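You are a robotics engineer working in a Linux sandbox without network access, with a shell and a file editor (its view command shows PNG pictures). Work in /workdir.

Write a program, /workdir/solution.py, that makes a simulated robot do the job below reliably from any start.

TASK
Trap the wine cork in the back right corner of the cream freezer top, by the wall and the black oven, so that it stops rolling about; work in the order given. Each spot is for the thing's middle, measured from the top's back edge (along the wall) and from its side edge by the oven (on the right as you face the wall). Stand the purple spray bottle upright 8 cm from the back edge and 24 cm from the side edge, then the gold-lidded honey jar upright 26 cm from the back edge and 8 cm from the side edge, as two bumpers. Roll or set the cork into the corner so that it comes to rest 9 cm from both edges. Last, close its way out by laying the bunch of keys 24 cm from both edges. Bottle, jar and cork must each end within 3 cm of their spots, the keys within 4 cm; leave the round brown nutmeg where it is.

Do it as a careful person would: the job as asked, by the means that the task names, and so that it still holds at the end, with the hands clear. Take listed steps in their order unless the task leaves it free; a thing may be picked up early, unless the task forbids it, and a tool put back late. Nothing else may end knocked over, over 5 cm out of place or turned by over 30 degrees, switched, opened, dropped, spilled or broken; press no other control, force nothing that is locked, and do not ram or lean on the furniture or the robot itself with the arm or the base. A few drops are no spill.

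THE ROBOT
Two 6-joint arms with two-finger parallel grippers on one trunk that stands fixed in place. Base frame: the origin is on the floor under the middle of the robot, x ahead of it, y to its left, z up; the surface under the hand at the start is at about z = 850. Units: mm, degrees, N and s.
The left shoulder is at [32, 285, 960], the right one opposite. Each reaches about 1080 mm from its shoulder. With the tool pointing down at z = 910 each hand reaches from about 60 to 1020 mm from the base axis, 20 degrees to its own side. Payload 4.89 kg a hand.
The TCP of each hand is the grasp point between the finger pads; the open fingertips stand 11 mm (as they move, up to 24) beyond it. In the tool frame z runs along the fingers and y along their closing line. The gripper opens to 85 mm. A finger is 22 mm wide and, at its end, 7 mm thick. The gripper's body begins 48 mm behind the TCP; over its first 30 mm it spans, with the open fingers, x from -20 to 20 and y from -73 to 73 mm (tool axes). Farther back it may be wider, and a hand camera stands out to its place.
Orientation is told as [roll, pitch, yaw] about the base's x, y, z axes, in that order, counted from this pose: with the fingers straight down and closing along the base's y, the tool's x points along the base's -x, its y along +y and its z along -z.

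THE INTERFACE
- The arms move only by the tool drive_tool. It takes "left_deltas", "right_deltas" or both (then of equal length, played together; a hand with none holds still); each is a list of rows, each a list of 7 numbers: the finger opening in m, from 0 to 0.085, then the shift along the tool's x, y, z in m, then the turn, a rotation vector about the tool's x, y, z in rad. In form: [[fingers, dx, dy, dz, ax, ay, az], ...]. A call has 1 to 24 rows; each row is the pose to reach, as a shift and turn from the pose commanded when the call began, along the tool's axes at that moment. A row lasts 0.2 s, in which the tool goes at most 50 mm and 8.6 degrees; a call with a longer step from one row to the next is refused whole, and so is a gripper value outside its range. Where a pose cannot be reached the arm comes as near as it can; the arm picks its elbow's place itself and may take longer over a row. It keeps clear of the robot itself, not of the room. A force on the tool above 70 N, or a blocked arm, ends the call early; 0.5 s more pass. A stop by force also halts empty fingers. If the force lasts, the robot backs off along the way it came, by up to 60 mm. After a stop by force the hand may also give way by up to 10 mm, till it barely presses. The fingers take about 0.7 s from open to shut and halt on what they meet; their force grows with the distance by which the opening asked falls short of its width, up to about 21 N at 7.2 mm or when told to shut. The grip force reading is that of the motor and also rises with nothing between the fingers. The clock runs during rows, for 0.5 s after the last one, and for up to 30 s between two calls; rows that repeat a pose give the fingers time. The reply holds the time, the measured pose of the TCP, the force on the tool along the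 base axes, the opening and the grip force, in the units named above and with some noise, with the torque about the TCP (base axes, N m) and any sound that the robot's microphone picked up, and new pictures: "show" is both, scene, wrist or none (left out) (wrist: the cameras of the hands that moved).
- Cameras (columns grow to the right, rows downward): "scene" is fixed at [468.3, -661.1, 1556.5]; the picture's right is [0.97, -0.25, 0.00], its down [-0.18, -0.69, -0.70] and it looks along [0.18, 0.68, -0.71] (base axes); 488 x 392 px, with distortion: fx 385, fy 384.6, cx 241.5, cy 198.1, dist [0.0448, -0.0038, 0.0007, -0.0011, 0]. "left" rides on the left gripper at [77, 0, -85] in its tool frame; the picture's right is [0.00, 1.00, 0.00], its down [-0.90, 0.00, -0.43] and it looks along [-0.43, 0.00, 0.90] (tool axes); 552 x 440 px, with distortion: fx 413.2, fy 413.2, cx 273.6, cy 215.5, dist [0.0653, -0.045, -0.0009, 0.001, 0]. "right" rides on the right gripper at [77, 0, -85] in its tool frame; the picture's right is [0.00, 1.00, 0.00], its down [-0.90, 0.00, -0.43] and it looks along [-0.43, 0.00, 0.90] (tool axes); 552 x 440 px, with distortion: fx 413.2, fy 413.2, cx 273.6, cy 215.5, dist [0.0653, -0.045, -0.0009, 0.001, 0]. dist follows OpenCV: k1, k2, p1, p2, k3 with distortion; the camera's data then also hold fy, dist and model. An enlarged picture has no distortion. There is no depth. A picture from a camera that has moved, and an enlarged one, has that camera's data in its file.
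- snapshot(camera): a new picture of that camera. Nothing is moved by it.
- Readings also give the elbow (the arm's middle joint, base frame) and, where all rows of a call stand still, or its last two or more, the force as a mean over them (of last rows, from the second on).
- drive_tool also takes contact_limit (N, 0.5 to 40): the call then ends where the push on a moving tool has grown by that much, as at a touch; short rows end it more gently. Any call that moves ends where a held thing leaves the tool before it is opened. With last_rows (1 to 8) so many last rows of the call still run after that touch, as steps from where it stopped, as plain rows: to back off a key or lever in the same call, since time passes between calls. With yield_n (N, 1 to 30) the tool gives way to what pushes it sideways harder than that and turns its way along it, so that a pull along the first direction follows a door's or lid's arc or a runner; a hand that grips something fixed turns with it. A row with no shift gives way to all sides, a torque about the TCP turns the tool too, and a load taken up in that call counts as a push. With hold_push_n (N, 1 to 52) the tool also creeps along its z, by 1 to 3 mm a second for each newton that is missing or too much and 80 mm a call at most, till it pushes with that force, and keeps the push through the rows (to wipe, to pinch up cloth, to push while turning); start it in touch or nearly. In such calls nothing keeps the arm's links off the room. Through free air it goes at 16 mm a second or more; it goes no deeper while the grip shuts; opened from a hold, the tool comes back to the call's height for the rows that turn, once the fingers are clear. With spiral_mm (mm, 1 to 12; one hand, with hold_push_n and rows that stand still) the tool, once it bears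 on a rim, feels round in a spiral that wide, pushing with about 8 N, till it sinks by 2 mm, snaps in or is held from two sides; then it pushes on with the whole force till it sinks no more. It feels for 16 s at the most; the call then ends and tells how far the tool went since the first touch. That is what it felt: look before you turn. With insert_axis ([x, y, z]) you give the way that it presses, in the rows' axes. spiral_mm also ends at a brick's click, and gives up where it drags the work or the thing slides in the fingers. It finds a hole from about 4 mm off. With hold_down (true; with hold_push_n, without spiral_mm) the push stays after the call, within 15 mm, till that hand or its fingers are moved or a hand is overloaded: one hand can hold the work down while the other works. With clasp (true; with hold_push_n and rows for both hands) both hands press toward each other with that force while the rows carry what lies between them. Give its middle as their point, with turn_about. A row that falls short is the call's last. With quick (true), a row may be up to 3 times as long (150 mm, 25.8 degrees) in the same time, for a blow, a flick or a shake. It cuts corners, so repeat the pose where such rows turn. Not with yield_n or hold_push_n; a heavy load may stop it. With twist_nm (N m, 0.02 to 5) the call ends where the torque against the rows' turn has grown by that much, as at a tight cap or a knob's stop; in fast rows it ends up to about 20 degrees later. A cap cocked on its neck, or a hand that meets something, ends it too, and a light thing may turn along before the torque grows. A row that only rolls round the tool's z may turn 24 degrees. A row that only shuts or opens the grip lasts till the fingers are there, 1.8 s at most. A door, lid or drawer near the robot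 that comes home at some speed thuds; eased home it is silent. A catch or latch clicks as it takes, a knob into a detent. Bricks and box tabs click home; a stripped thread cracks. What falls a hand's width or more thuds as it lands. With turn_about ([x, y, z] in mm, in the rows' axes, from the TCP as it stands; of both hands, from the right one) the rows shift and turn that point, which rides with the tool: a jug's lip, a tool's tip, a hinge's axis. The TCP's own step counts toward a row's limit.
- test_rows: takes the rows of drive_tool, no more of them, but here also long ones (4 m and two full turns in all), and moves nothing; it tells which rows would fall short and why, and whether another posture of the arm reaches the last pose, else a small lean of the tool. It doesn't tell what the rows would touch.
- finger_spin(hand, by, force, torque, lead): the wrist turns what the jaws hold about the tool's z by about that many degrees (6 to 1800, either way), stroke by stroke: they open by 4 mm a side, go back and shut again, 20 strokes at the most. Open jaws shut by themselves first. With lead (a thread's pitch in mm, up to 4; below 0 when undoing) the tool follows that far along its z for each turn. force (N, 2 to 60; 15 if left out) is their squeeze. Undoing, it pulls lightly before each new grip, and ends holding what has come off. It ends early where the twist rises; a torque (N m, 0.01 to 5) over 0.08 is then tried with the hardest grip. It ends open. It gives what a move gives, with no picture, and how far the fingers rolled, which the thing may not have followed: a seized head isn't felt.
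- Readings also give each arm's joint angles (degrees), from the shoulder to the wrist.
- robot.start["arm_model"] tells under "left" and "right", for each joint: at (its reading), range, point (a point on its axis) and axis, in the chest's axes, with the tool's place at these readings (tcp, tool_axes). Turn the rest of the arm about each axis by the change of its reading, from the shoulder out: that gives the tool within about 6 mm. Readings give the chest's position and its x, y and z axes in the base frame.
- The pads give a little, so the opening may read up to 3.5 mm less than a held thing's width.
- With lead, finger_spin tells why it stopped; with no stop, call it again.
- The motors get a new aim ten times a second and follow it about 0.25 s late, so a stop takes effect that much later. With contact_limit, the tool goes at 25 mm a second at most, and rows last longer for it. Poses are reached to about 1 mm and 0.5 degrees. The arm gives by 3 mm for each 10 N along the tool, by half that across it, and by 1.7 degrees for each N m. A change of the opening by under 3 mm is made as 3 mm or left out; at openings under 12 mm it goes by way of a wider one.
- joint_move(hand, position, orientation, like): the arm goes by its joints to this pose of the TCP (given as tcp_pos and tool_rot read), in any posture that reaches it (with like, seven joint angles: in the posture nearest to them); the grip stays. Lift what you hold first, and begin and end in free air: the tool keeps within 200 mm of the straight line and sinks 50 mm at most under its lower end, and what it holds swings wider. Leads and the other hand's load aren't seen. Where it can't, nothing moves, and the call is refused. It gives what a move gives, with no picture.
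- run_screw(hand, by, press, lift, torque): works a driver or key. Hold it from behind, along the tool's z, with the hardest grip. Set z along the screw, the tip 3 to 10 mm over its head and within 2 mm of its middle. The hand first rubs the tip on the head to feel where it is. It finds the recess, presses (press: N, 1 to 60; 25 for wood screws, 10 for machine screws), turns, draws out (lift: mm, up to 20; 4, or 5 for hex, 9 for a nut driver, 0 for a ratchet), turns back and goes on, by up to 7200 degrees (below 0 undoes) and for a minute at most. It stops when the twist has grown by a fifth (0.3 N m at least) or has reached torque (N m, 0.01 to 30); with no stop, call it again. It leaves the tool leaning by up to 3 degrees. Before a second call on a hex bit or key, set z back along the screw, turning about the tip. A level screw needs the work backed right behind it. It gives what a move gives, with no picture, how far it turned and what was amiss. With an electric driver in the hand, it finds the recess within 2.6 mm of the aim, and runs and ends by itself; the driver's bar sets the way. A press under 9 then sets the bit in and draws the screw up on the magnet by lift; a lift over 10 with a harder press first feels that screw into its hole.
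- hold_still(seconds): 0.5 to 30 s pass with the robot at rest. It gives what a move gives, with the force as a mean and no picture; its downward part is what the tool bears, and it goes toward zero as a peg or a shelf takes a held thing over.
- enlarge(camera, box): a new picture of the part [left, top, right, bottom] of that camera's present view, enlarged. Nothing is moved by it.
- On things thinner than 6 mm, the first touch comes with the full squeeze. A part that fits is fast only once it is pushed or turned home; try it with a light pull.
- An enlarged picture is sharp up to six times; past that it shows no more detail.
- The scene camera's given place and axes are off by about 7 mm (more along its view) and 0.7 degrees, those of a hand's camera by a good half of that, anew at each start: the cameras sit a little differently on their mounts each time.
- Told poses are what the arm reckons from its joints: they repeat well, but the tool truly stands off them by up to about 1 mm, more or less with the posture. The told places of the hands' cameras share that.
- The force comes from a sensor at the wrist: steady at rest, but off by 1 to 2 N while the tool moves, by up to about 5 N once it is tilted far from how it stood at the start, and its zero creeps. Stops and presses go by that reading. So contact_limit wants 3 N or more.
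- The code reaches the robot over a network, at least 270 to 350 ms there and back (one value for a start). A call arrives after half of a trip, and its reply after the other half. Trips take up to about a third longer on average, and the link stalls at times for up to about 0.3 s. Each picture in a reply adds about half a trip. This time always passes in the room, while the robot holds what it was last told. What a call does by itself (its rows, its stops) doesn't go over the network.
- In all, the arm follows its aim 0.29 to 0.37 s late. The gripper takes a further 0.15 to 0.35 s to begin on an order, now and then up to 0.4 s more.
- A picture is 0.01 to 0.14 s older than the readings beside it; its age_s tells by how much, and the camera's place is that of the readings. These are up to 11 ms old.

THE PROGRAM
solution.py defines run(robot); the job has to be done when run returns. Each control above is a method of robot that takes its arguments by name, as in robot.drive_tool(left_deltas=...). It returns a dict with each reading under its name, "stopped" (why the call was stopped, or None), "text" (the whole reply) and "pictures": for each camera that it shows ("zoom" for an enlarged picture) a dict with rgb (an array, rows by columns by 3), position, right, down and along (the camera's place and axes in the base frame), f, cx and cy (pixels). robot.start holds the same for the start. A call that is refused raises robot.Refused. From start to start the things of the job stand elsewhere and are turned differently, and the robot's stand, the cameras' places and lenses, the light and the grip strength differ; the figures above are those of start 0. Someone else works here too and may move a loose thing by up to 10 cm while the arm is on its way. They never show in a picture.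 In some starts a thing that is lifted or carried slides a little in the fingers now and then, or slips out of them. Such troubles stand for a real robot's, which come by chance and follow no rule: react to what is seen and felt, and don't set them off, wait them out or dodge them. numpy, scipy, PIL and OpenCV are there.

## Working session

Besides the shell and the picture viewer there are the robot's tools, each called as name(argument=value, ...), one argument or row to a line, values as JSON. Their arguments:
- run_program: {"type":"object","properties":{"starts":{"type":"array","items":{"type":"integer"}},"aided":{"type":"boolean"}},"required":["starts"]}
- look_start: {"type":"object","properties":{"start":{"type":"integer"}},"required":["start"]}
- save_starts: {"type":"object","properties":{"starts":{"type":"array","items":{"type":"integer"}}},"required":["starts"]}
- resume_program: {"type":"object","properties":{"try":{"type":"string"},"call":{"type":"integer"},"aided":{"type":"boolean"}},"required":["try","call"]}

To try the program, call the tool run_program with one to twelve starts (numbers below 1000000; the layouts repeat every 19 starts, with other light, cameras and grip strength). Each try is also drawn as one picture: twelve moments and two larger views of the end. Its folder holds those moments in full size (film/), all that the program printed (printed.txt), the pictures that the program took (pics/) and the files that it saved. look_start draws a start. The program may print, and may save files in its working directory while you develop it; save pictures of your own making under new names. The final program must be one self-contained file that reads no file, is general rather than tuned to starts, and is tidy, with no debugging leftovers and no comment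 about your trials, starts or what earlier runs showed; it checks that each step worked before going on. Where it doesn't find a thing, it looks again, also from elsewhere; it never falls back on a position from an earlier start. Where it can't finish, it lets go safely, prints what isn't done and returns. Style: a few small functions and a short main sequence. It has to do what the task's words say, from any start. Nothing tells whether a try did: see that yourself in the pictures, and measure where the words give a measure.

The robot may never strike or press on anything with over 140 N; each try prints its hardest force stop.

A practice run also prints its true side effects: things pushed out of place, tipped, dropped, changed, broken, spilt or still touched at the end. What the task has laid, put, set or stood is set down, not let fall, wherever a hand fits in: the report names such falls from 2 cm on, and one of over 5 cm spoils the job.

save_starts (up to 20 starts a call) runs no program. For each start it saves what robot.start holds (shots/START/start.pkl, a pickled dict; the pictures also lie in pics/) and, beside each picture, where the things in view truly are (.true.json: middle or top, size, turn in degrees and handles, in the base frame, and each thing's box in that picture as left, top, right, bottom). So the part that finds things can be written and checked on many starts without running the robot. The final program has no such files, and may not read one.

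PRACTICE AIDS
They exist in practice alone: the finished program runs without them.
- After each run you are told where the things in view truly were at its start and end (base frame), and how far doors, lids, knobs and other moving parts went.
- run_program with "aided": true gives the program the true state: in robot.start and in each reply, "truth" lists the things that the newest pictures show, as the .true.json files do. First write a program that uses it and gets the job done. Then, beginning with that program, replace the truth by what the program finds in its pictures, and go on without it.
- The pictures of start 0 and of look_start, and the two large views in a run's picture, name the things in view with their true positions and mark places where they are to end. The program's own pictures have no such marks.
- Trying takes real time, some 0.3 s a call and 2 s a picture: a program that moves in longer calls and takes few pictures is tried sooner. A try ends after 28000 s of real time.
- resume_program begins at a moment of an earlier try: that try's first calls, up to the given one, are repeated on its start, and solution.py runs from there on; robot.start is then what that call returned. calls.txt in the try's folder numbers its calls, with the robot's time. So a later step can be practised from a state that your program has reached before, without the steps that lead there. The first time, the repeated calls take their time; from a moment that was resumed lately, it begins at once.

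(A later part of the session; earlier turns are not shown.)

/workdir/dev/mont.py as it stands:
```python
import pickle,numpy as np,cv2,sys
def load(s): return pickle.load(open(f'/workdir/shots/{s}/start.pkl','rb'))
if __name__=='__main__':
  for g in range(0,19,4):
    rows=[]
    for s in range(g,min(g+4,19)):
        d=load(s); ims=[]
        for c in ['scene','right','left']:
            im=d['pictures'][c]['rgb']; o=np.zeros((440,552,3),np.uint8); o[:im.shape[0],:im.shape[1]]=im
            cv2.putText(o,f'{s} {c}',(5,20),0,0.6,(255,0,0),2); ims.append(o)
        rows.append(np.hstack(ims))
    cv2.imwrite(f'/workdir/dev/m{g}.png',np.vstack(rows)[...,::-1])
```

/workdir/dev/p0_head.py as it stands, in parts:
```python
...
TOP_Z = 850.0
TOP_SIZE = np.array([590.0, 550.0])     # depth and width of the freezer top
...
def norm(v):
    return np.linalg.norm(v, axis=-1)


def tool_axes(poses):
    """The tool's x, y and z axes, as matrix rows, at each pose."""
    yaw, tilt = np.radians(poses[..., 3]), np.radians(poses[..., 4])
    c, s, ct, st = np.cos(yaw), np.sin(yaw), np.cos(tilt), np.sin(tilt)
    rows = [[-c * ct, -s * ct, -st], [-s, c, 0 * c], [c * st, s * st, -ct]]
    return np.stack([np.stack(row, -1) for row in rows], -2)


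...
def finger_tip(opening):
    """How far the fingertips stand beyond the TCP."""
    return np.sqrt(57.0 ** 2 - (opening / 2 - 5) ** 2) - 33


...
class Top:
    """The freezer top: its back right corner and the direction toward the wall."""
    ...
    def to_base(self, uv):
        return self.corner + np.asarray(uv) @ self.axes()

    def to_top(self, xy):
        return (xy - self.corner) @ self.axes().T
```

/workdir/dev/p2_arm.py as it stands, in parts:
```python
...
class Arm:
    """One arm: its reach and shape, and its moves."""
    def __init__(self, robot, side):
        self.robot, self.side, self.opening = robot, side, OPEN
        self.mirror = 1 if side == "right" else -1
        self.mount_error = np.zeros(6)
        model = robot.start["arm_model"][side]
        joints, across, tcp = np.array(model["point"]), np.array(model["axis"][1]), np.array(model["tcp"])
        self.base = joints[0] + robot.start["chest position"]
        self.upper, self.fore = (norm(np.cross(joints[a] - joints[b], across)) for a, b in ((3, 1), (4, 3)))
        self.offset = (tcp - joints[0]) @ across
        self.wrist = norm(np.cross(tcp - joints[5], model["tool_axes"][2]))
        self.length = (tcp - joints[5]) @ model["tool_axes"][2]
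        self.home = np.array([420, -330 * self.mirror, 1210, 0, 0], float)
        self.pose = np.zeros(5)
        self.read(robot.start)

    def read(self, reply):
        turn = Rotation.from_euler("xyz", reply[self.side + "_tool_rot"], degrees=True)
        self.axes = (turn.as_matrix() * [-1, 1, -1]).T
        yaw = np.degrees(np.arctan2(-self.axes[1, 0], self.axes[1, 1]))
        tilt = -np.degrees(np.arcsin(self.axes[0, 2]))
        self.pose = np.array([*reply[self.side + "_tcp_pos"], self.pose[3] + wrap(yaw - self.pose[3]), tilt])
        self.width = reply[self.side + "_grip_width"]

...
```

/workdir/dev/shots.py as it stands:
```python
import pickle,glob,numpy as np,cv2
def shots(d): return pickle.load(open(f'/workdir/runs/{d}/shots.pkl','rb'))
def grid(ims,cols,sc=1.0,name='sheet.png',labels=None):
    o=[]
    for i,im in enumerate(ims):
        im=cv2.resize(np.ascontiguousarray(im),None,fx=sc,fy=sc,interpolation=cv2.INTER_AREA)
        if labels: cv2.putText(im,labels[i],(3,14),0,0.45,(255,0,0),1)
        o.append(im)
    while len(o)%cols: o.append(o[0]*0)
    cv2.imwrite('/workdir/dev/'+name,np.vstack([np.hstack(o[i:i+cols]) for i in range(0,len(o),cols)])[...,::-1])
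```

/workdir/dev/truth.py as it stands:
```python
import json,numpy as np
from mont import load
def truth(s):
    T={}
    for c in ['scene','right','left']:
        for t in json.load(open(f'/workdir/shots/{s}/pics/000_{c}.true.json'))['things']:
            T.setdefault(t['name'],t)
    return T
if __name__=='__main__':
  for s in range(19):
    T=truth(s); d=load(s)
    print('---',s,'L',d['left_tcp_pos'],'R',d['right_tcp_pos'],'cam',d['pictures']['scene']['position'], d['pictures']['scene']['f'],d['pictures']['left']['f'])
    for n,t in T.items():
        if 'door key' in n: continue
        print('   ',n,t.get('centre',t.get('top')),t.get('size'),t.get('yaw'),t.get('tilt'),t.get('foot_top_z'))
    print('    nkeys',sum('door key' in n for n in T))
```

View /workdir/dev/sheet.png

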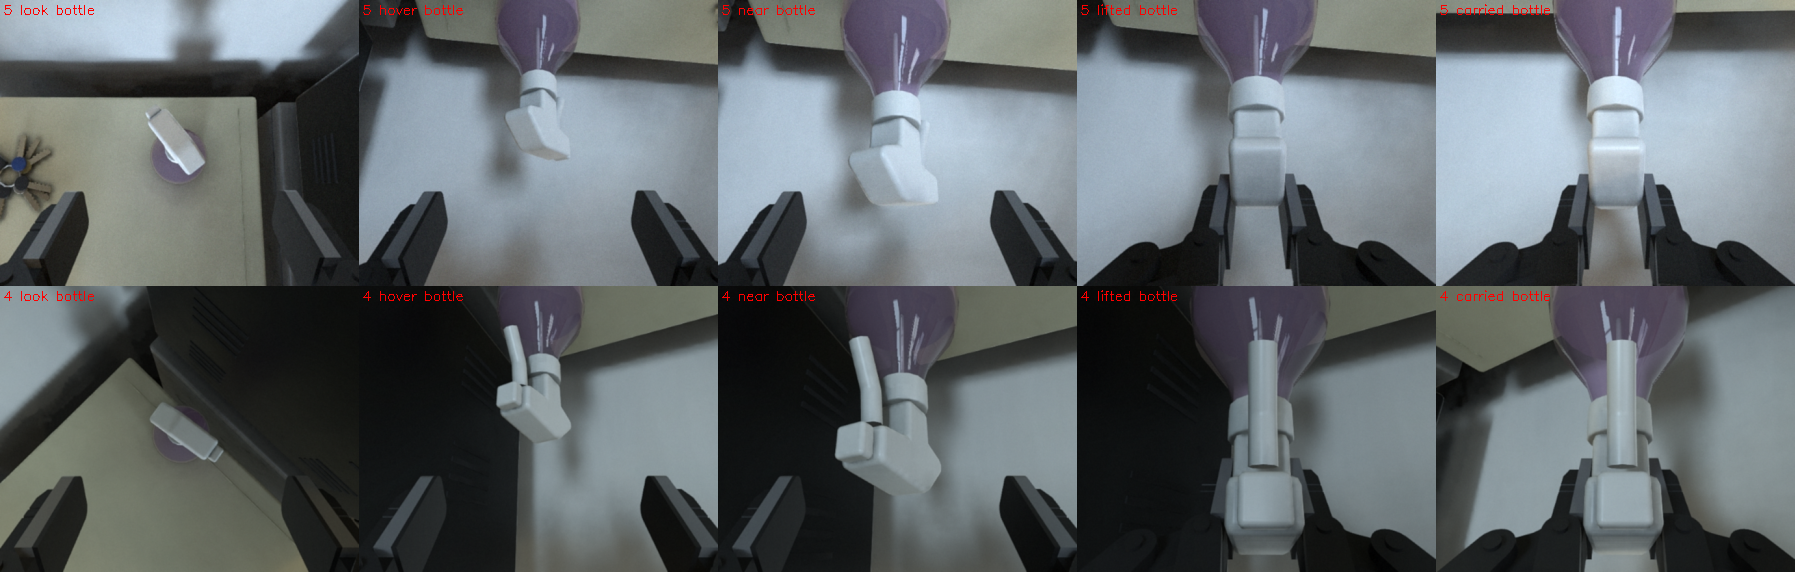

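```bash
cd /workdir/dev; cat > p1a_view.py <<'E'

# ---------------------------------------------------------------- seeing the top

def on_top(xy, height=0.0):
    """Points at a height over the top."""
    xy = np.asarray(xy, float)
    return np.concatenate([xy, np.full(xy.shape[:-1] + (1,), TOP_Z + height)], -1)


def box(xs, ys, zs):
    return np.array(list(product(xs, ys, zs)), float)


class View:
    """A picture of a hand's camera, with colours as logarithms: brightness, redness, blueness."""

    def __init__(self, picture, arm):
        self.arm = arm
        self.lens = np.array([[picture["f"], 0, picture["cx"]], [0, picture["fy"], picture["cy"]], [0, 0, 1]])
        self.dist = np.array(picture["dist"], float)
        self.position = np.array(picture["position"], float)
        self.axes = np.array([picture["right"], picture["down"], picture["along"]], float)
        r, g, b = np.log(cv2.GaussianBlur(picture["rgb"].astype(np.float32), (0, 0), 0.8) + 4).transpose(2, 0, 1)
        self.colour = np.dstack([g, r - g, b - g])
        self.clear = np.ones(g.shape, bool)
        half, tip = arm.width / 2, finger_tip(arm.width)
        for side in (-1, 1):
            finger = np.vstack([box((-15, 15), (side * (half - 4), side * (half + 17)), (tip + 4, -25)),
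                                box((-24, 24), (side * (half - 8), side * 76), (tip - 38, -40))])
            self.clear &= ~self.outline(arm.pose[:3] + finger @ arm.axes, np.zeros(6))

    def camera(self, error=None):
        """The camera's place and axes, allowing for how it sits on its mount."""
        error = self.arm.mount_error if error is None else error
        return self.position + error[:3] @ self.axes, cv2.Rodrigues(np.radians(error[3:]))[0] @ self.axes

    def project(self, points, error=None):
        position, axes = self.camera(error)
        local = (points - position) @ axes.T
        flat = local[..., :2] / np.maximum(local[..., 2:], 5)
        square = np.minimum((flat ** 2).sum(-1, keepdims=True), 0.8)
        k1, k2, p1, p2, k3 = self.dist
        flat = flat * (1 + square * (k1 + square * (k2 + square * k3)) + 2 * (flat @ [p2, p1])[..., None].clip(-0.01, 0.01)) + square * [p2, p1]
        return flat * self.lens.diagonal()[:2] + self.lens[:2, 2]

    def locate(self, pixels, height=0.0, error=None):
        """Where the pixels' rays meet the level plane at a height over the top."""
        position, axes = self.camera(error)
        flat = cv2.undistortPoints(np.reshape(pixels, (-1, 1, 2)).astype(float), self.lens, self.dist)[:, 0]
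        rays = flat @ axes[:2] + axes[2]
        return (position + rays * (TOP_Z + height - position[2]) / rays[:, 2:])[:, :2]

    def outline(self, points, error=None):
        """The pixels inside the convex hull of the points."""
        hull = cv2.convexHull(np.int32(16 * self.project(points, error)))
        return cv2.fillConvexPoly(np.zeros(self.clear.shape, np.uint8), hull, 1, shift=4) > 0

    def sample(self, xy):
        """The colours at a grid of points on the top, and which of them are in view."""
        pixels = self.project(on_top(xy)).astype(np.float32)
        seen = cv2.remap(self.clear.astype(np.float32), pixels, None, cv2.INTER_LINEAR) > 0.99
        return cv2.remap(self.colour, pixels, None, cv2.INTER_LINEAR), seen


def rough_top(views):
    """Lay a rectangle of the top's size over what has the colour of the surface between the hands."""
    ends = np.array([view.arm.pose[:2] for view in views])
    between = np.linspace(*ends, 40)[4:-4, None] + np.linspace([-50, 0], [50, 0], 11)
    creams = [np.median(colour[seen], 0) for colour, seen in (view.sample(between) for view in views)]
    steps, best = np.arange(-600, 600, 5.0), (-np.inf, None)
    for yaw in np.arange(15, 76, 2.5):
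        frame = Top(ends.mean(0) + [100, 0], yaw)
        grid, votes = frame.to_base(np.stack(np.meshgrid(steps, steps, indexing="ij"), -1)), 0
        for view, cream in zip(views, creams):
            colour, seen = view.sample(grid)
            votes += seen * np.clip(1.5 - norm((colour - cream) / [0.3, 0.12, 0.14]), -1, 1)
        score = cv2.blur(votes, tuple(np.int32(TOP_SIZE[::-1] / 5)), borderType=cv2.BORDER_CONSTANT)
        if score.max() > best[0]:
            middle = steps[list(np.unravel_index(score.argmax(), score.shape))]
            best = (score.max(), Top(frame.to_base(middle + TOP_SIZE / 2), yaw))
    return best[1]


def edge_pixels(view, top, reach):
    """Pixels on the back, right and left edge: the first sharp change of colour on the way out."""
    found, across = [], np.arange(-reach, reach, 0.5)
    along_back, along_side = np.arange(20 - TOP_SIZE[1], -15, 3.0), np.arange(60 - TOP_SIZE[0], -15, 3.0)
    strips = [np.stack(np.meshgrid(across, along_back), -1), np.stack(np.meshgrid(across, along_side)[::-1], -1),
              np.stack(np.meshgrid(-TOP_SIZE[1] - across, along_side)[::-1], -1)]
    for strip in map(top.to_base, strips):
        colour, seen = view.sample(strip)
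        slope = norm(np.gradient(cv2.GaussianBlur(colour, (0, 0), 1.5), axis=1) * [1, 2, 2])
        peak = (slope > np.maximum(0.008, 0.4 * slope.max(1, keepdims=True))) & (slope > np.roll(slope, -1, 1))
        first = peak.argmax(1)
        rows = np.flatnonzero(seen.all(1) & (first > 2) & (first < len(across) - 3))[::3]
        found.append(view.project(on_top(strip[rows, first[rows]])))
    return found


def fit_top(views, top, reach):
    """Fit the top's corner and how each camera sits on its mount to the edges in all pictures."""
    arms = list(dict.fromkeys(view.arm for view in views))
    edges = [(view, edge, pixels) for view in views
             for edge, pixels in enumerate(edge_pixels(view, top, reach)) if len(pixels)]

    def misfit(x):
        guess, errors = Top(x[:2], x[2]), dict(zip(arms, x[4:].reshape(-1, 6)))
        gaps = [guess.to_top(view.locate(pixels, 0, errors[view.arm]))[:, min(edge, 1)] + (edge == 2) * x[3]
                for view, edge, pixels in edges]
        gaps = np.concatenate(gaps)
        return np.concatenate([0.5 * gaps / (1 + (gaps / (0.15 * reach)) ** 2) ** 0.35, [(x[3] - TOP_SIZE[1]) / 4],
                               (x[4:].reshape(-1, 6) / [3, 3, 3, 0.3, 0.3, 0.3]).ravel()])

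    first = np.concatenate([top.corner, [top.yaw, TOP_SIZE[1]], *(arm.mount_error for arm in arms)])
    fit = least_squares(misfit, first, x_scale="jac")
    x = fit.x
    log('fit_top', reach, np.round(x, 1), 'n', len(fit.fun), 'mad', np.round(np.median(np.abs(fit.fun)) * 2, 2))  # DEV
    for arm, error in zip(arms, x[4:].reshape(-1, 6)):
        arm.mount_error = error
    return Top(x[:2], x[2])

E
cat > ttop.py <<'E'
import sys,types,time,glob,os
from truth import *
from shots import *
for f in ('p0_head.py','p1a_view.py','p2_arm.py'): exec(open(f).read())
log=lambda *a:None
def arms_of(s):
    robot=types.SimpleNamespace(start=load(s)); return {h:Arm(robot,h) for h in('left','right')},robot
def view_of(x,arms):
    a=arms[x['side']]; a.pose=x['pose']; a.axes=tool_axes(a.pose); a.width=x['opening']; return View(x['pic'],a)
if __name__=='__main__':
    for s in sorted(map(int,os.listdir('../shots'))):
        arms,robot=arms_of(s); t=time.time()
        V=[View(robot.start['pictures'][h],a) for h,a in arms.items()]
        top=rough_top(V); T=Top(np.array(truth(s)['freezer top']['top'][:2])+[406.3,18],45.)
        t2=fit_top(V,top,22)
        print(s,np.round(T.to_top(top.corner)),top.yaw,np.round(T.to_top(t2.corner)),round(t2.yaw,1),round(time.time()-t,1),end=' | ')
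E
python3 ttop.py
```

```text
0 [-10.  -4.] 45.0 [-11.  -0.] 45.2 0.5 | 1 [ 7. -7.] 47.5 [-6.  4.] 45.0 0.5 | 2 [ -2. -10.] 47.5 [-23.   4.] 44.9 0.5 | 3 [  3. -11.] 47.5 [-5. -1.] 45.2 0.5 | 4 [  7. -12.] 47.5 [-13.  -1.] 44.8 0.5 | 5 [  8. -16.] 47.5 [-9. -3.] 45.4 0.5 | 6 [-7.  3.] 45.0 [-7.  2.] 45.7 0.5 | 7 [ 11. -15.] 47.5 [-6. -0.] 45.4 0.7 | 8 [-11.  -1.] 45.0 [-10.  -2.] 45.3 0.5 | 9 [  4. -12.] 47.5 [-15.   5.] 45.0 0.5 | 10 [  1. -11.] 47.5 [-13.  -2.] 46.0 0.6 | 11 [  5. -13.] 47.5 [-17.  -2.] 45.4 0.5 | 12 [  5. -17.] 47.5 [-15.  -2.] 44.9 0.5 | 13 [-7.  6.] 45.0 [-8.  5.] 45.1 0.5 | 14 [-0. -2.] 45.0 [-2. -8.] 45.3 0.5 | 15 [-3.  6.] 45.0 [-8.  3.] 44.8 0.5 | 16 [  2. -12.] 47.5 [-17.  -2.] 45.1 0.5 | 17 [ -0. -16.] 47.5 [-13.  -3.] 45.3 0.5 | 18 [-13.   2.] 45.0 [-14.  -5.] 44.9 0.5 | 
```

save_starts(
  starts=[100,101,102,103,104,105,106,107,108,109,110,111,112,113,114,115,116,117,118,119],
)

```text
shots/100: start.pkl, pics/000_scene.true.json, pics/000_right.true.json, pics/000_left.true.json
shots/101: start.pkl, pics/000_scene.true.json, pics/000_right.true.json, pics/000_left.true.json
shots/102: start.pkl, pics/000_scene.true.json, pics/000_right.true.json, pics/000_left.true.json
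shots/103: start.pkl, pics/000_scene.true.json, pics/000_right.true.json, pics/000_left.true.json
shots/104: start.pkl, pics/000_scene.true.json, pics/000_right.true.json, pics/000_left.true.json
shots/105: start.pkl, pics/000_scene.true.json, pics/000_right.true.json, pics/000_left.true.json
shots/106: start.pkl, pics/000_scene.true.json, pics/000_right.true.json, pics/000_left.true.json
shots/107: start.pkl, pics/000_scene.true.json, pics/000_right.true.json, pics/000_left.true.json
shots/108: start.pkl, pics/000_scene.true.json, pics/000_right.true.json, pics/000_left.true.json
shots/109: start.pkl, pics/000_scene.true.json, pics/000_right.true.json, pics/000_left.true.json
shots/110: start.pkl, pics/000_scene.true.json, pics/000_right.true.json, pics/000_left.true.json
shots/111: start.pkl, pics/000_scene.true.json, pics/000_right.true.json, pics/000_left.true.json
shots/112: start.pkl, pics/000_scene.true.json, pics/000_right.true.json, pics/000_left.true.json
shots/113: start.pkl, pics/000_scene.true.json, pics/000_right.true.json, pics/000_left.true.json
shots/114: start.pkl, pics/000_scene.true.json, pics/000_right.true.json, pics/000_left.true.json
shots/115: start.pkl, pics/000_scene.true.json, pics/000_right.true.json, pics/000_left.true.json
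shots/116: start.pkl, pics/000_scene.true.json, pics/000_right.true.json, pics/000_left.true.json
shots/117: start.pkl, pics/000_scene.true.json, pics/000_right.true.json, pics/000_left.true.json
shots/118: start.pkl, pics/000_scene.true.json, pics/000_right.true.json, pics/000_left.true.json
shots/119: start.pkl, pics/000_scene.true.json, pics/000_right.true.json, pics/000_left.true.json
```

save_starts(
  starts=[120,121,122,123,124,125,126,127,128,129,130,131,132,133,134,135,136,137,138,139],
)

```text
shots/120: start.pkl, pics/000_scene.true.json, pics/000_right.true.json, pics/000_left.true.json
shots/121: start.pkl, pics/000_scene.true.json, pics/000_right.true.json, pics/000_left.true.json
shots/122: start.pkl, pics/000_scene.true.json, pics/000_right.true.json, pics/000_left.true.json
shots/123: start.pkl, pics/000_scene.true.json, pics/000_right.true.json, pics/000_left.true.json
shots/124: start.pkl, pics/000_scene.true.json, pics/000_right.true.json, pics/000_left.true.json
shots/125: start.pkl, pics/000_scene.true.json, pics/000_right.true.json, pics/000_left.true.json
shots/126: start.pkl, pics/000_scene.true.json, pics/000_right.true.json, pics/000_left.true.json
shots/127: start.pkl, pics/000_scene.true.json, pics/000_right.true.json, pics/000_left.true.json
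shots/128: start.pkl, pics/000_scene.true.json, pics/000_right.true.json, pics/000_left.true.json
shots/129: start.pkl, pics/000_scene.true.json, pics/000_right.true.json, pics/000_left.true.json
shots/130: start.pkl, pics/000_scene.true.json, pics/000_right.true.json, pics/000_left.true.json
shots/131: start.pkl, pics/000_scene.true.json, pics/000_right.true.json, pics/000_left.true.json
shots/132: start.pkl, pics/000_scene.true.json, pics/000_right.true.json, pics/000_left.true.json
shots/133: start.pkl, pics/000_scene.true.json, pics/000_right.true.json, pics/000_left.true.json
shots/134: start.pkl, pics/000_scene.true.json, pics/000_right.true.json, pics/000_left.true.json
shots/135: start.pkl, pics/000_scene.true.json, pics/000_right.true.json, pics/000_left.true.json
shots/136: start.pkl, pics/000_scene.true.json, pics/000_right.true.json, pics/000_left.true.json
shots/137: start.pkl, pics/000_scene.true.json, pics/000_right.true.json, pics/000_left.true.json
shots/138: start.pkl, pics/000_scene.true.json, pics/000_right.true.json, pics/000_left.true.json
shots/139: start.pkl, pics/000_scene.true.json, pics/000_right.true.json, pics/000_left.true.json
```

```bash
cd /workdir/dev; python3 ttop.py | tr '|' '\n' | tail -41 | awk '{printf "%s | ", $0}'; echo; cat > tcal.py <<'E'
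from ttop import *
RUNS=sorted(os.path.basename(os.path.dirname(p)) for p in glob.glob('/workdir/runs/00[4-9]*/shots.pkl') if os.path.getsize(p)>1e7)
def calibrated(run,use=(0,1,2,3,4)):
    s=int(run.split('start')[1]); S=shots(run); arms,robot=arms_of(s%19)
    V0=[View(pic_of(run,h),a) for h,a in arms.items()]
    top=fit_top(V0,rough_top(V0),22)
    V=[view_of(x,arms) for x in S if x['tag'].startswith('survey') and int(x['tag'][-1]) in use]
    for reach in (20,8,5): top=fit_top(V,top,reach)
    return S,arms,top
def pic_of(run,h):
    import geo; return geo.pic(f'/workdir/runs/{run}/pics/000_{h}')
if __name__=='__main__':
  import ttop
  for run in RUNS:
    ttop.log=lambda *a: print('  ',*a) if a[1]==5 else None
    S,arms,top=calibrated(run); T=Top(S[0]['corner'],45.)
    print(run,np.round(T.to_top(top.corner),1),round(top.yaw,2))
E
python3 tcal.py
```

```text
 6 [-7.  3.] 45.0 [-7.  2.] 45.7 0.4  |  7 [ 11. -15.] 47.5 [-6. -0.] 45.4 0.6  |  8 [-11.  -1.] 45.0 [-10.  -2.] 45.3 0.4  |  9 [  4. -12.] 47.5 [-15.   5.] 45.0 0.4  |  10 [  1. -11.] 47.5 [-13.  -2.] 46.0 0.5  |  11 [  5. -13.] 47.5 [-17.  -2.] 45.4 0.4  |  12 [  5. -17.] 47.5 [-15.  -2.] 44.9 0.4  |  13 [-7.  6.] 45.0 [-8.  5.] 45.1 0.4  |  14 [-0. -2.] 45.0 [-2. -8.] 45.3 0.4  |  15 [-3.  6.] 45.0 [-8.  3.] 44.8 0.4  |  16 [  2. -12.] 47.5 [-17.  -2.] 45.1 0.4  |  17 [ -0. -16.] 47.5 [-13.  -3.] 45.3 0.4  |  18 [-13.   2.] 45.0 [-14.  -5.] 44.9 0.4  |  100 [  8. -17.] 47.5 [  1. -10.] 46.1 0.4  |  101 [-14.  -4.] 45.0 [-15.  -2.] 44.8 0.4  |  102 [  9. -11.] 47.5 [-4. -6.] 46.3 0.4  |  103 [13. -7.] 47.5 [-2.  2.] 45.6 0.4  |  104 [-15.  -5.] 45.0 [-16.  -9.] 45.4 0.4  |  105 [-2.  2.] 45.0 [-5. -4.] 45.0 0.4  |  106 [-8. -1.] 45.0 [-7. -7.] 45.6 0.4  |  107 [  2. -12.] 47.5 [-15.  -2.] 45.3 0.4  |  108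 [-12.   5.] 45.0 [-14.   4.] 45.1 0.4  |  109 [-13.  -2.] 45.0 [-14.  -3.] 45.0 0.4  |  110 [-11.  -2.] 45.0 [-7. -8.] 45.7 0.4  |  111 [  9. -11.] 47.5 [-3.  3.] 44.9 0.4  |  112 [-11.   8.] 45.0 [-14.   4.] 44.9 0.4  |  113 [-8.  3.] 45.0 [-13.  -3.] 44.8 0.4  |  114 [  5. -12.] 47.5 [-13.   2.] 44.8 0.4  |  115 [-20.   2.] 45.0 [-23.   1.] 44.6 0.4  |  116 [-11.  -8.] 45.0 [-19.  -2.] 44.7 0.4  |  117 [ 8. -9.] 47.5 [-7.  2.] 45.5 0.4  |  118 [-12.   3.] 45.0 [-12.  -3.] 45.0 0.4  |  119 [-2. -9.] 45.0 [-2. -3.] 45.4 0.4  |  120 [-9. -2.] 45.0 [-14.   6.] 44.8 0.4  |  121 [-3.  3.] 45.0 [-2. -2.] 45.1 0.4  |  122 [  7. -12.] 47.5 [-11.  -1.] 45.2 0.4  |  123 [-12.  -1.] 45.0 [-10.  -2.] 45.4 0.4  |  124 [-13.   3.] 45.0 [-17.  -1.] 45.2 0.4  |  125 [  1. -20.] 47.5 [-14.  -8.] 45.4 0.4  |  126 [-9.  4.] 45.0 [-13.  -0.] 45.0 0.4  |   | 
   fit_top 5 [1060.7  -30.2   45.3  552.8   -0.5   -0.7   -6.2   -0.1    0.     0.1    2.7    0.8    6.7    0.    -0.1   -0.3] n 423 mad 0.09
004_start0 [-11.2   1.9] 45.26
   fit_top 5 [1068.2  -33.3   44.8  552.1   -0.5    1.6    0.6   -0.1    0.2   -0.1    0.1   -1.     2.3   -0.4   -0.1    0.1] n 182 mad 0.28
005_start1 [-8.   9.3] 44.82
   fit_top 5 [1064.4  -32.7   44.7  551.8   -1.6   -0.6    0.7   -0.1    0.2   -0.1    1.4    3.3    1.7   -0.1   -0.1   -0. ] n 275 mad 0.26
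005_start15 [-10.3   6.2] 44.7
   fit_top 5 [1096.1  -67.7   44.9  551.1    3.3    1.1    0.     0.4   -0.5    0.1    1.6    0.6    0.     0.1   -0.2   -0.3] n 294 mad 0.28
005_start2 [-13.4   3.2] 44.85
   fit_top 5 [1094.8    4.    45.1  551.1    0.6   -2.2   -0.4   -0.     0.1    0.    -3.8   -1.2    1.7   -0.2    0.2   -0.2] n 341 mad 0.24
005_start4 [-13.1   1.1] 45.07
   fit_top 5 [1132.1  -31.5   45.2  551.7   -1.4    1.1    0.4   -0.    -0.    -0.1    1.8   -0.8   -3.     0.3    0.1   -0.1] n 294 mad 0.14
005_start5 [-11.8   3. ] 45.17
   fit_top 5 [1061.2  -31.4   45.   550.8   -1.7    0.7    0.5   -0.1    0.    -0.1   -1.2   -1.    -2.    -0.2    0.     0.4] n 251 mad 0.21
005_start7 [-11.7   3. ] 44.95Traceback (most recent call last):
  File "/workdir/dev/ttop.py", line 14, in <module>
    top=rough_top(V); T=Top(np.array(truth(s)['freezer top']['top'][:2])+[406.3,18],45.)
                                     ~~~~~~~~^^^^^^^^^^^^^^^
KeyError: 'freezer top'
```

```bash
cd /workdir; ls; ls dev runs; cat dev/p0_head.py dev/p1a_view.py
```

```text
dev
pics
runs
shots
solution.py
start0
dev:
a.png
aided_main.py
b.png
base.py
geo.py
m0.png
m12.png
m16.png
m4.png
m8.png
mm.png
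mock.py
mont.py
p0_head.py
p1a_view.py
p2_arm.py
p3_plan.py
sheet.png
sheet.py
shots.py
tcal.py
tplan.py
truth.py
ttop.py

runs:
002_start13
003_start0
003_start5
004_start0
004_start5
005_start1
005_start15
005_start2
005_start4
005_start5
005_start7
"""Trap the cork in the back right corner of the freezer top with a bottle, a jar and keys.

Lengths are in mm, angles in degrees. A tool pose is [x, y, z, yaw, tilt]: the closing line of
the fingers is always level, and the tilt is a turn about it. A thing's place is [x, y, yaw].
"""
from dataclasses import dataclass
from itertools import product

import cv2
import numpy as np
from scipy.optimize import least_squares, minimize
from scipy.sparse.csgraph import dijkstra
from scipy.spatial.transform import Rotation

TOP_Z = 850.0
TOP_SIZE = np.array([590.0, 550.0])     # depth and width of the freezer top
WALL_GAP = 35.0                         # from the top's back edge to the wall
OVEN = (-480.0, 55.0, 1230.0)           # its front, near side and height, from the top's corner
OPEN = 85.0
CARRY_HEIGHT = 28.0
STAND_OFF = 90.0
CAMERA_AT = np.array([77.0, 0.0, -85.0])
CAMERA_ALONG = np.array([-0.43, 0.0, 0.903])

# Spots: distance from the back edge, distance from the side edge, tolerance.
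SPOTS = {"bottle": (80, 240, 30), "jar": (260, 80, 30), "cork": (90, 90, 30), "keys": (240, 240, 40)}
# Upright cylinders (radius, height) that enclose the things.
BULK = {"bottle": (42, 187), "jar": (37, 100), "cork": (23, 21), "keys": (66, 12), "nutmeg": (13, 17)}


np.set_printoptions(suppress=True, linewidth=200)  # DEV
def log(*a):  # DEV
    print(*a, file=open('log.txt', 'a'))  # DEV


class Trouble(Exception):
    """A step did not work as planned."""


def heading(yaw):
    yaw = np.radians(yaw)
    return np.stack([np.cos(yaw), np.sin(yaw)], -1)


def wrap(angle, period=360.0):
    return (angle + period / 2) % period - period / 2


def norm(v):
    return np.linalg.norm(v, axis=-1)


def tool_axes(poses):
    """The tool's x, y and z axes, as matrix rows, at each pose."""
    yaw, tilt = np.radians(poses[..., 3]), np.radians(poses[..., 4])
    c, s, ct, st = np.cos(yaw), np.sin(yaw), np.cos(tilt), np.sin(tilt)
    rows = [[-c * ct, -s * ct, -st], [-s, c, 0 * c], [c * st, s * st, -ct]]
    return np.stack([np.stack(row, -1) for row in rows], -2)


def backed_off(poses, distance):
    """The poses drawn back along the fingers."""
    poses = np.array(poses, float)
    poses[..., :3] -= distance * tool_axes(poses)[..., 2, :]
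    return poses


def raised(pose, height):
    return pose + np.array([0, 0, height, 0, 0])


def finger_tip(opening):
    """How far the fingertips stand beyond the TCP."""
    return np.sqrt(57.0 ** 2 - (opening / 2 - 5) ** 2) - 33


@dataclass
class Top:
    """The freezer top: its back right corner and the direction toward the wall."""
    corner: np.ndarray
    yaw: float

    def axes(self):
        return heading([self.yaw, self.yaw - 90])

    def to_base(self, uv):
        return self.corner + np.asarray(uv) @ self.axes()

    def to_top(self, xy):
        return (xy - self.corner) @ self.axes().T


# ---------------------------------------------------------------- seeing the top

def on_top(xy, height=0.0):
    """Points at a height over the top."""
    xy = np.asarray(xy, float)
    return np.concatenate([xy, np.full(xy.shape[:-1] + (1,), TOP_Z + height)], -1)


def box(xs, ys, zs):
    return np.array(list(product(xs, ys, zs)), float)


class View:
    """A picture of a hand's camera, with colours as logarithms: brightness, redness, blueness."""

    def __init__(self, picture, arm):
        self.arm = arm
        self.lens = np.array([[picture["f"], 0, picture["cx"]], [0, picture["fy"], picture["cy"]], [0, 0, 1]])
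        self.dist = np.array(picture["dist"], float)
        self.position = np.array(picture["position"], float)
        self.axes = np.array([picture["right"], picture["down"], picture["along"]], float)
        r, g, b = np.log(cv2.GaussianBlur(picture["rgb"].astype(np.float32), (0, 0), 0.8) + 4).transpose(2, 0, 1)
        self.colour = np.dstack([g, r - g, b - g])
        self.clear = np.ones(g.shape, bool)
        half, tip = arm.width / 2, finger_tip(arm.width)
        for side in (-1, 1):
            finger = np.vstack([box((-15, 15), (side * (half - 4), side * (half + 17)), (tip + 4, -25)),
                                box((-24, 24), (side * (half - 8), side * 76), (tip - 38, -40))])
            self.clear &= ~self.outline(arm.pose[:3] + finger @ arm.axes, np.zeros(6))

    def camera(self, error=None):
        """The camera's place and axes, allowing for how it sits on its mount."""
        error = self.arm.mount_error if error is None else error
        return self.position + error[:3] @ self.axes, cv2.Rodrigues(np.radians(error[3:]))[0] @ self.axes

    def project(self, points, error=None):
        position, axes = self.camera(error)
        local = (points - position) @ axes.T
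        flat = local[..., :2] / np.maximum(local[..., 2:], 5)
        square = np.minimum((flat ** 2).sum(-1, keepdims=True), 0.8)
        k1, k2, p1, p2, k3 = self.dist
        flat = flat * (1 + square * (k1 + square * (k2 + square * k3)) + 2 * (flat @ [p2, p1])[..., None].clip(-0.01, 0.01)) + square * [p2, p1]
        return flat * self.lens.diagonal()[:2] + self.lens[:2, 2]

    def locate(self, pixels, height=0.0, error=None):
        """Where the pixels' rays meet the level plane at a height over the top."""
        position, axes = self.camera(error)
        flat = cv2.undistortPoints(np.reshape(pixels, (-1, 1, 2)).astype(float), self.lens, self.dist)[:, 0]
        rays = flat @ axes[:2] + axes[2]
        return (position + rays * (TOP_Z + height - position[2]) / rays[:, 2:])[:, :2]

    def outline(self, points, error=None):
        """The pixels inside the convex hull of the points."""
        hull = cv2.convexHull(np.int32(16 * self.project(points, error)))
        return cv2.fillConvexPoly(np.zeros(self.clear.shape, np.uint8), hull, 1, shift=4) > 0

    def sample(self, xy):
        """The colours at a grid of points on the top, and which of them are in view."""
        pixels = self.project(on_top(xy)).astype(np.float32)
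        seen = cv2.remap(self.clear.astype(np.float32), pixels, None, cv2.INTER_LINEAR) > 0.99
        return cv2.remap(self.colour, pixels, None, cv2.INTER_LINEAR), seen


def rough_top(views):
    """Lay a rectangle of the top's size over what has the colour of the surface between the hands."""
    ends = np.array([view.arm.pose[:2] for view in views])
    between = np.linspace(*ends, 40)[4:-4, None] + np.linspace([-50, 0], [50, 0], 11)
    creams = [np.median(colour[seen], 0) for colour, seen in (view.sample(between) for view in views)]
    steps, best = np.arange(-600, 600, 5.0), (-np.inf, None)
    for yaw in np.arange(15, 76, 2.5):
        frame = Top(ends.mean(0) + [100, 0], yaw)
        grid, votes = frame.to_base(np.stack(np.meshgrid(steps, steps, indexing="ij"), -1)), 0
        for view, cream in zip(views, creams):
            colour, seen = view.sample(grid)
            votes += seen * np.clip(1.5 - norm((colour - cream) / [0.3, 0.12, 0.14]), -1, 1)
        score = cv2.blur(votes, tuple(np.int32(TOP_SIZE[::-1] / 5)), borderType=cv2.BORDER_CONSTANT)
        if score.max() > best[0]:
            middle = steps[list(np.unravel_index(score.argmax(), score.shape))]
            best = (score.max(), Top(frame.to_base(middle + TOP_SIZE / 2), yaw))
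    return best[1]


def edge_pixels(view, top, reach):
    """Pixels on the back, right and left edge: the first sharp change of colour on the way out."""
    found, across = [], np.arange(-reach, reach, 0.5)
    along_back, along_side = np.arange(20 - TOP_SIZE[1], -15, 3.0), np.arange(60 - TOP_SIZE[0], -15, 3.0)
    strips = [np.stack(np.meshgrid(across, along_back), -1), np.stack(np.meshgrid(across, along_side)[::-1], -1),
              np.stack(np.meshgrid(-TOP_SIZE[1] - across, along_side)[::-1], -1)]
    for strip in map(top.to_base, strips):
        colour, seen = view.sample(strip)
        slope = norm(np.gradient(cv2.GaussianBlur(colour, (0, 0), 1.5), axis=1) * [1, 2, 2])
        peak = (slope > np.maximum(0.008, 0.4 * slope.max(1, keepdims=True))) & (slope > np.roll(slope, -1, 1))
        first = peak.argmax(1)
        rows = np.flatnonzero(seen.all(1) & (first > 2) & (first < len(across) - 3))[::3]
        found.append(view.project(on_top(strip[rows, first[rows]])))
    return found


def fit_top(views, top, reach):
    """Fit the top's corner and how each camera sits on its mount to the edges in all pictures."""
    arms = list(dict.fromkeys(view.arm for view in views))
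    edges = [(view, edge, pixels) for view in views
             for edge, pixels in enumerate(edge_pixels(view, top, reach)) if len(pixels)]

    def misfit(x):
        guess, errors = Top(x[:2], x[2]), dict(zip(arms, x[4:].reshape(-1, 6)))
        gaps = [guess.to_top(view.locate(pixels, 0, errors[view.arm]))[:, min(edge, 1)] + (edge == 2) * x[3]
                for view, edge, pixels in edges]
        gaps = np.concatenate(gaps)
        return np.concatenate([0.5 * gaps / (1 + (gaps / (0.15 * reach)) ** 2) ** 0.35, [(x[3] - TOP_SIZE[1]) / 4],
                               (x[4:].reshape(-1, 6) / [3, 3, 3, 0.3, 0.3, 0.3]).ravel()])

    first = np.concatenate([top.corner, [top.yaw, TOP_SIZE[1]], *(arm.mount_error for arm in arms)])
    fit = least_squares(misfit, first, x_scale="jac")
    x = fit.x
    log('fit_top', reach, np.round(x, 1), 'n', len(fit.fun), 'mad', np.round(np.median(np.abs(fit.fun)) * 2, 2))  # DEV
    for arm, error in zip(arms, x[4:].reshape(-1, 6)):
        arm.mount_error = error
    return Top(x[:2], x[2])
```

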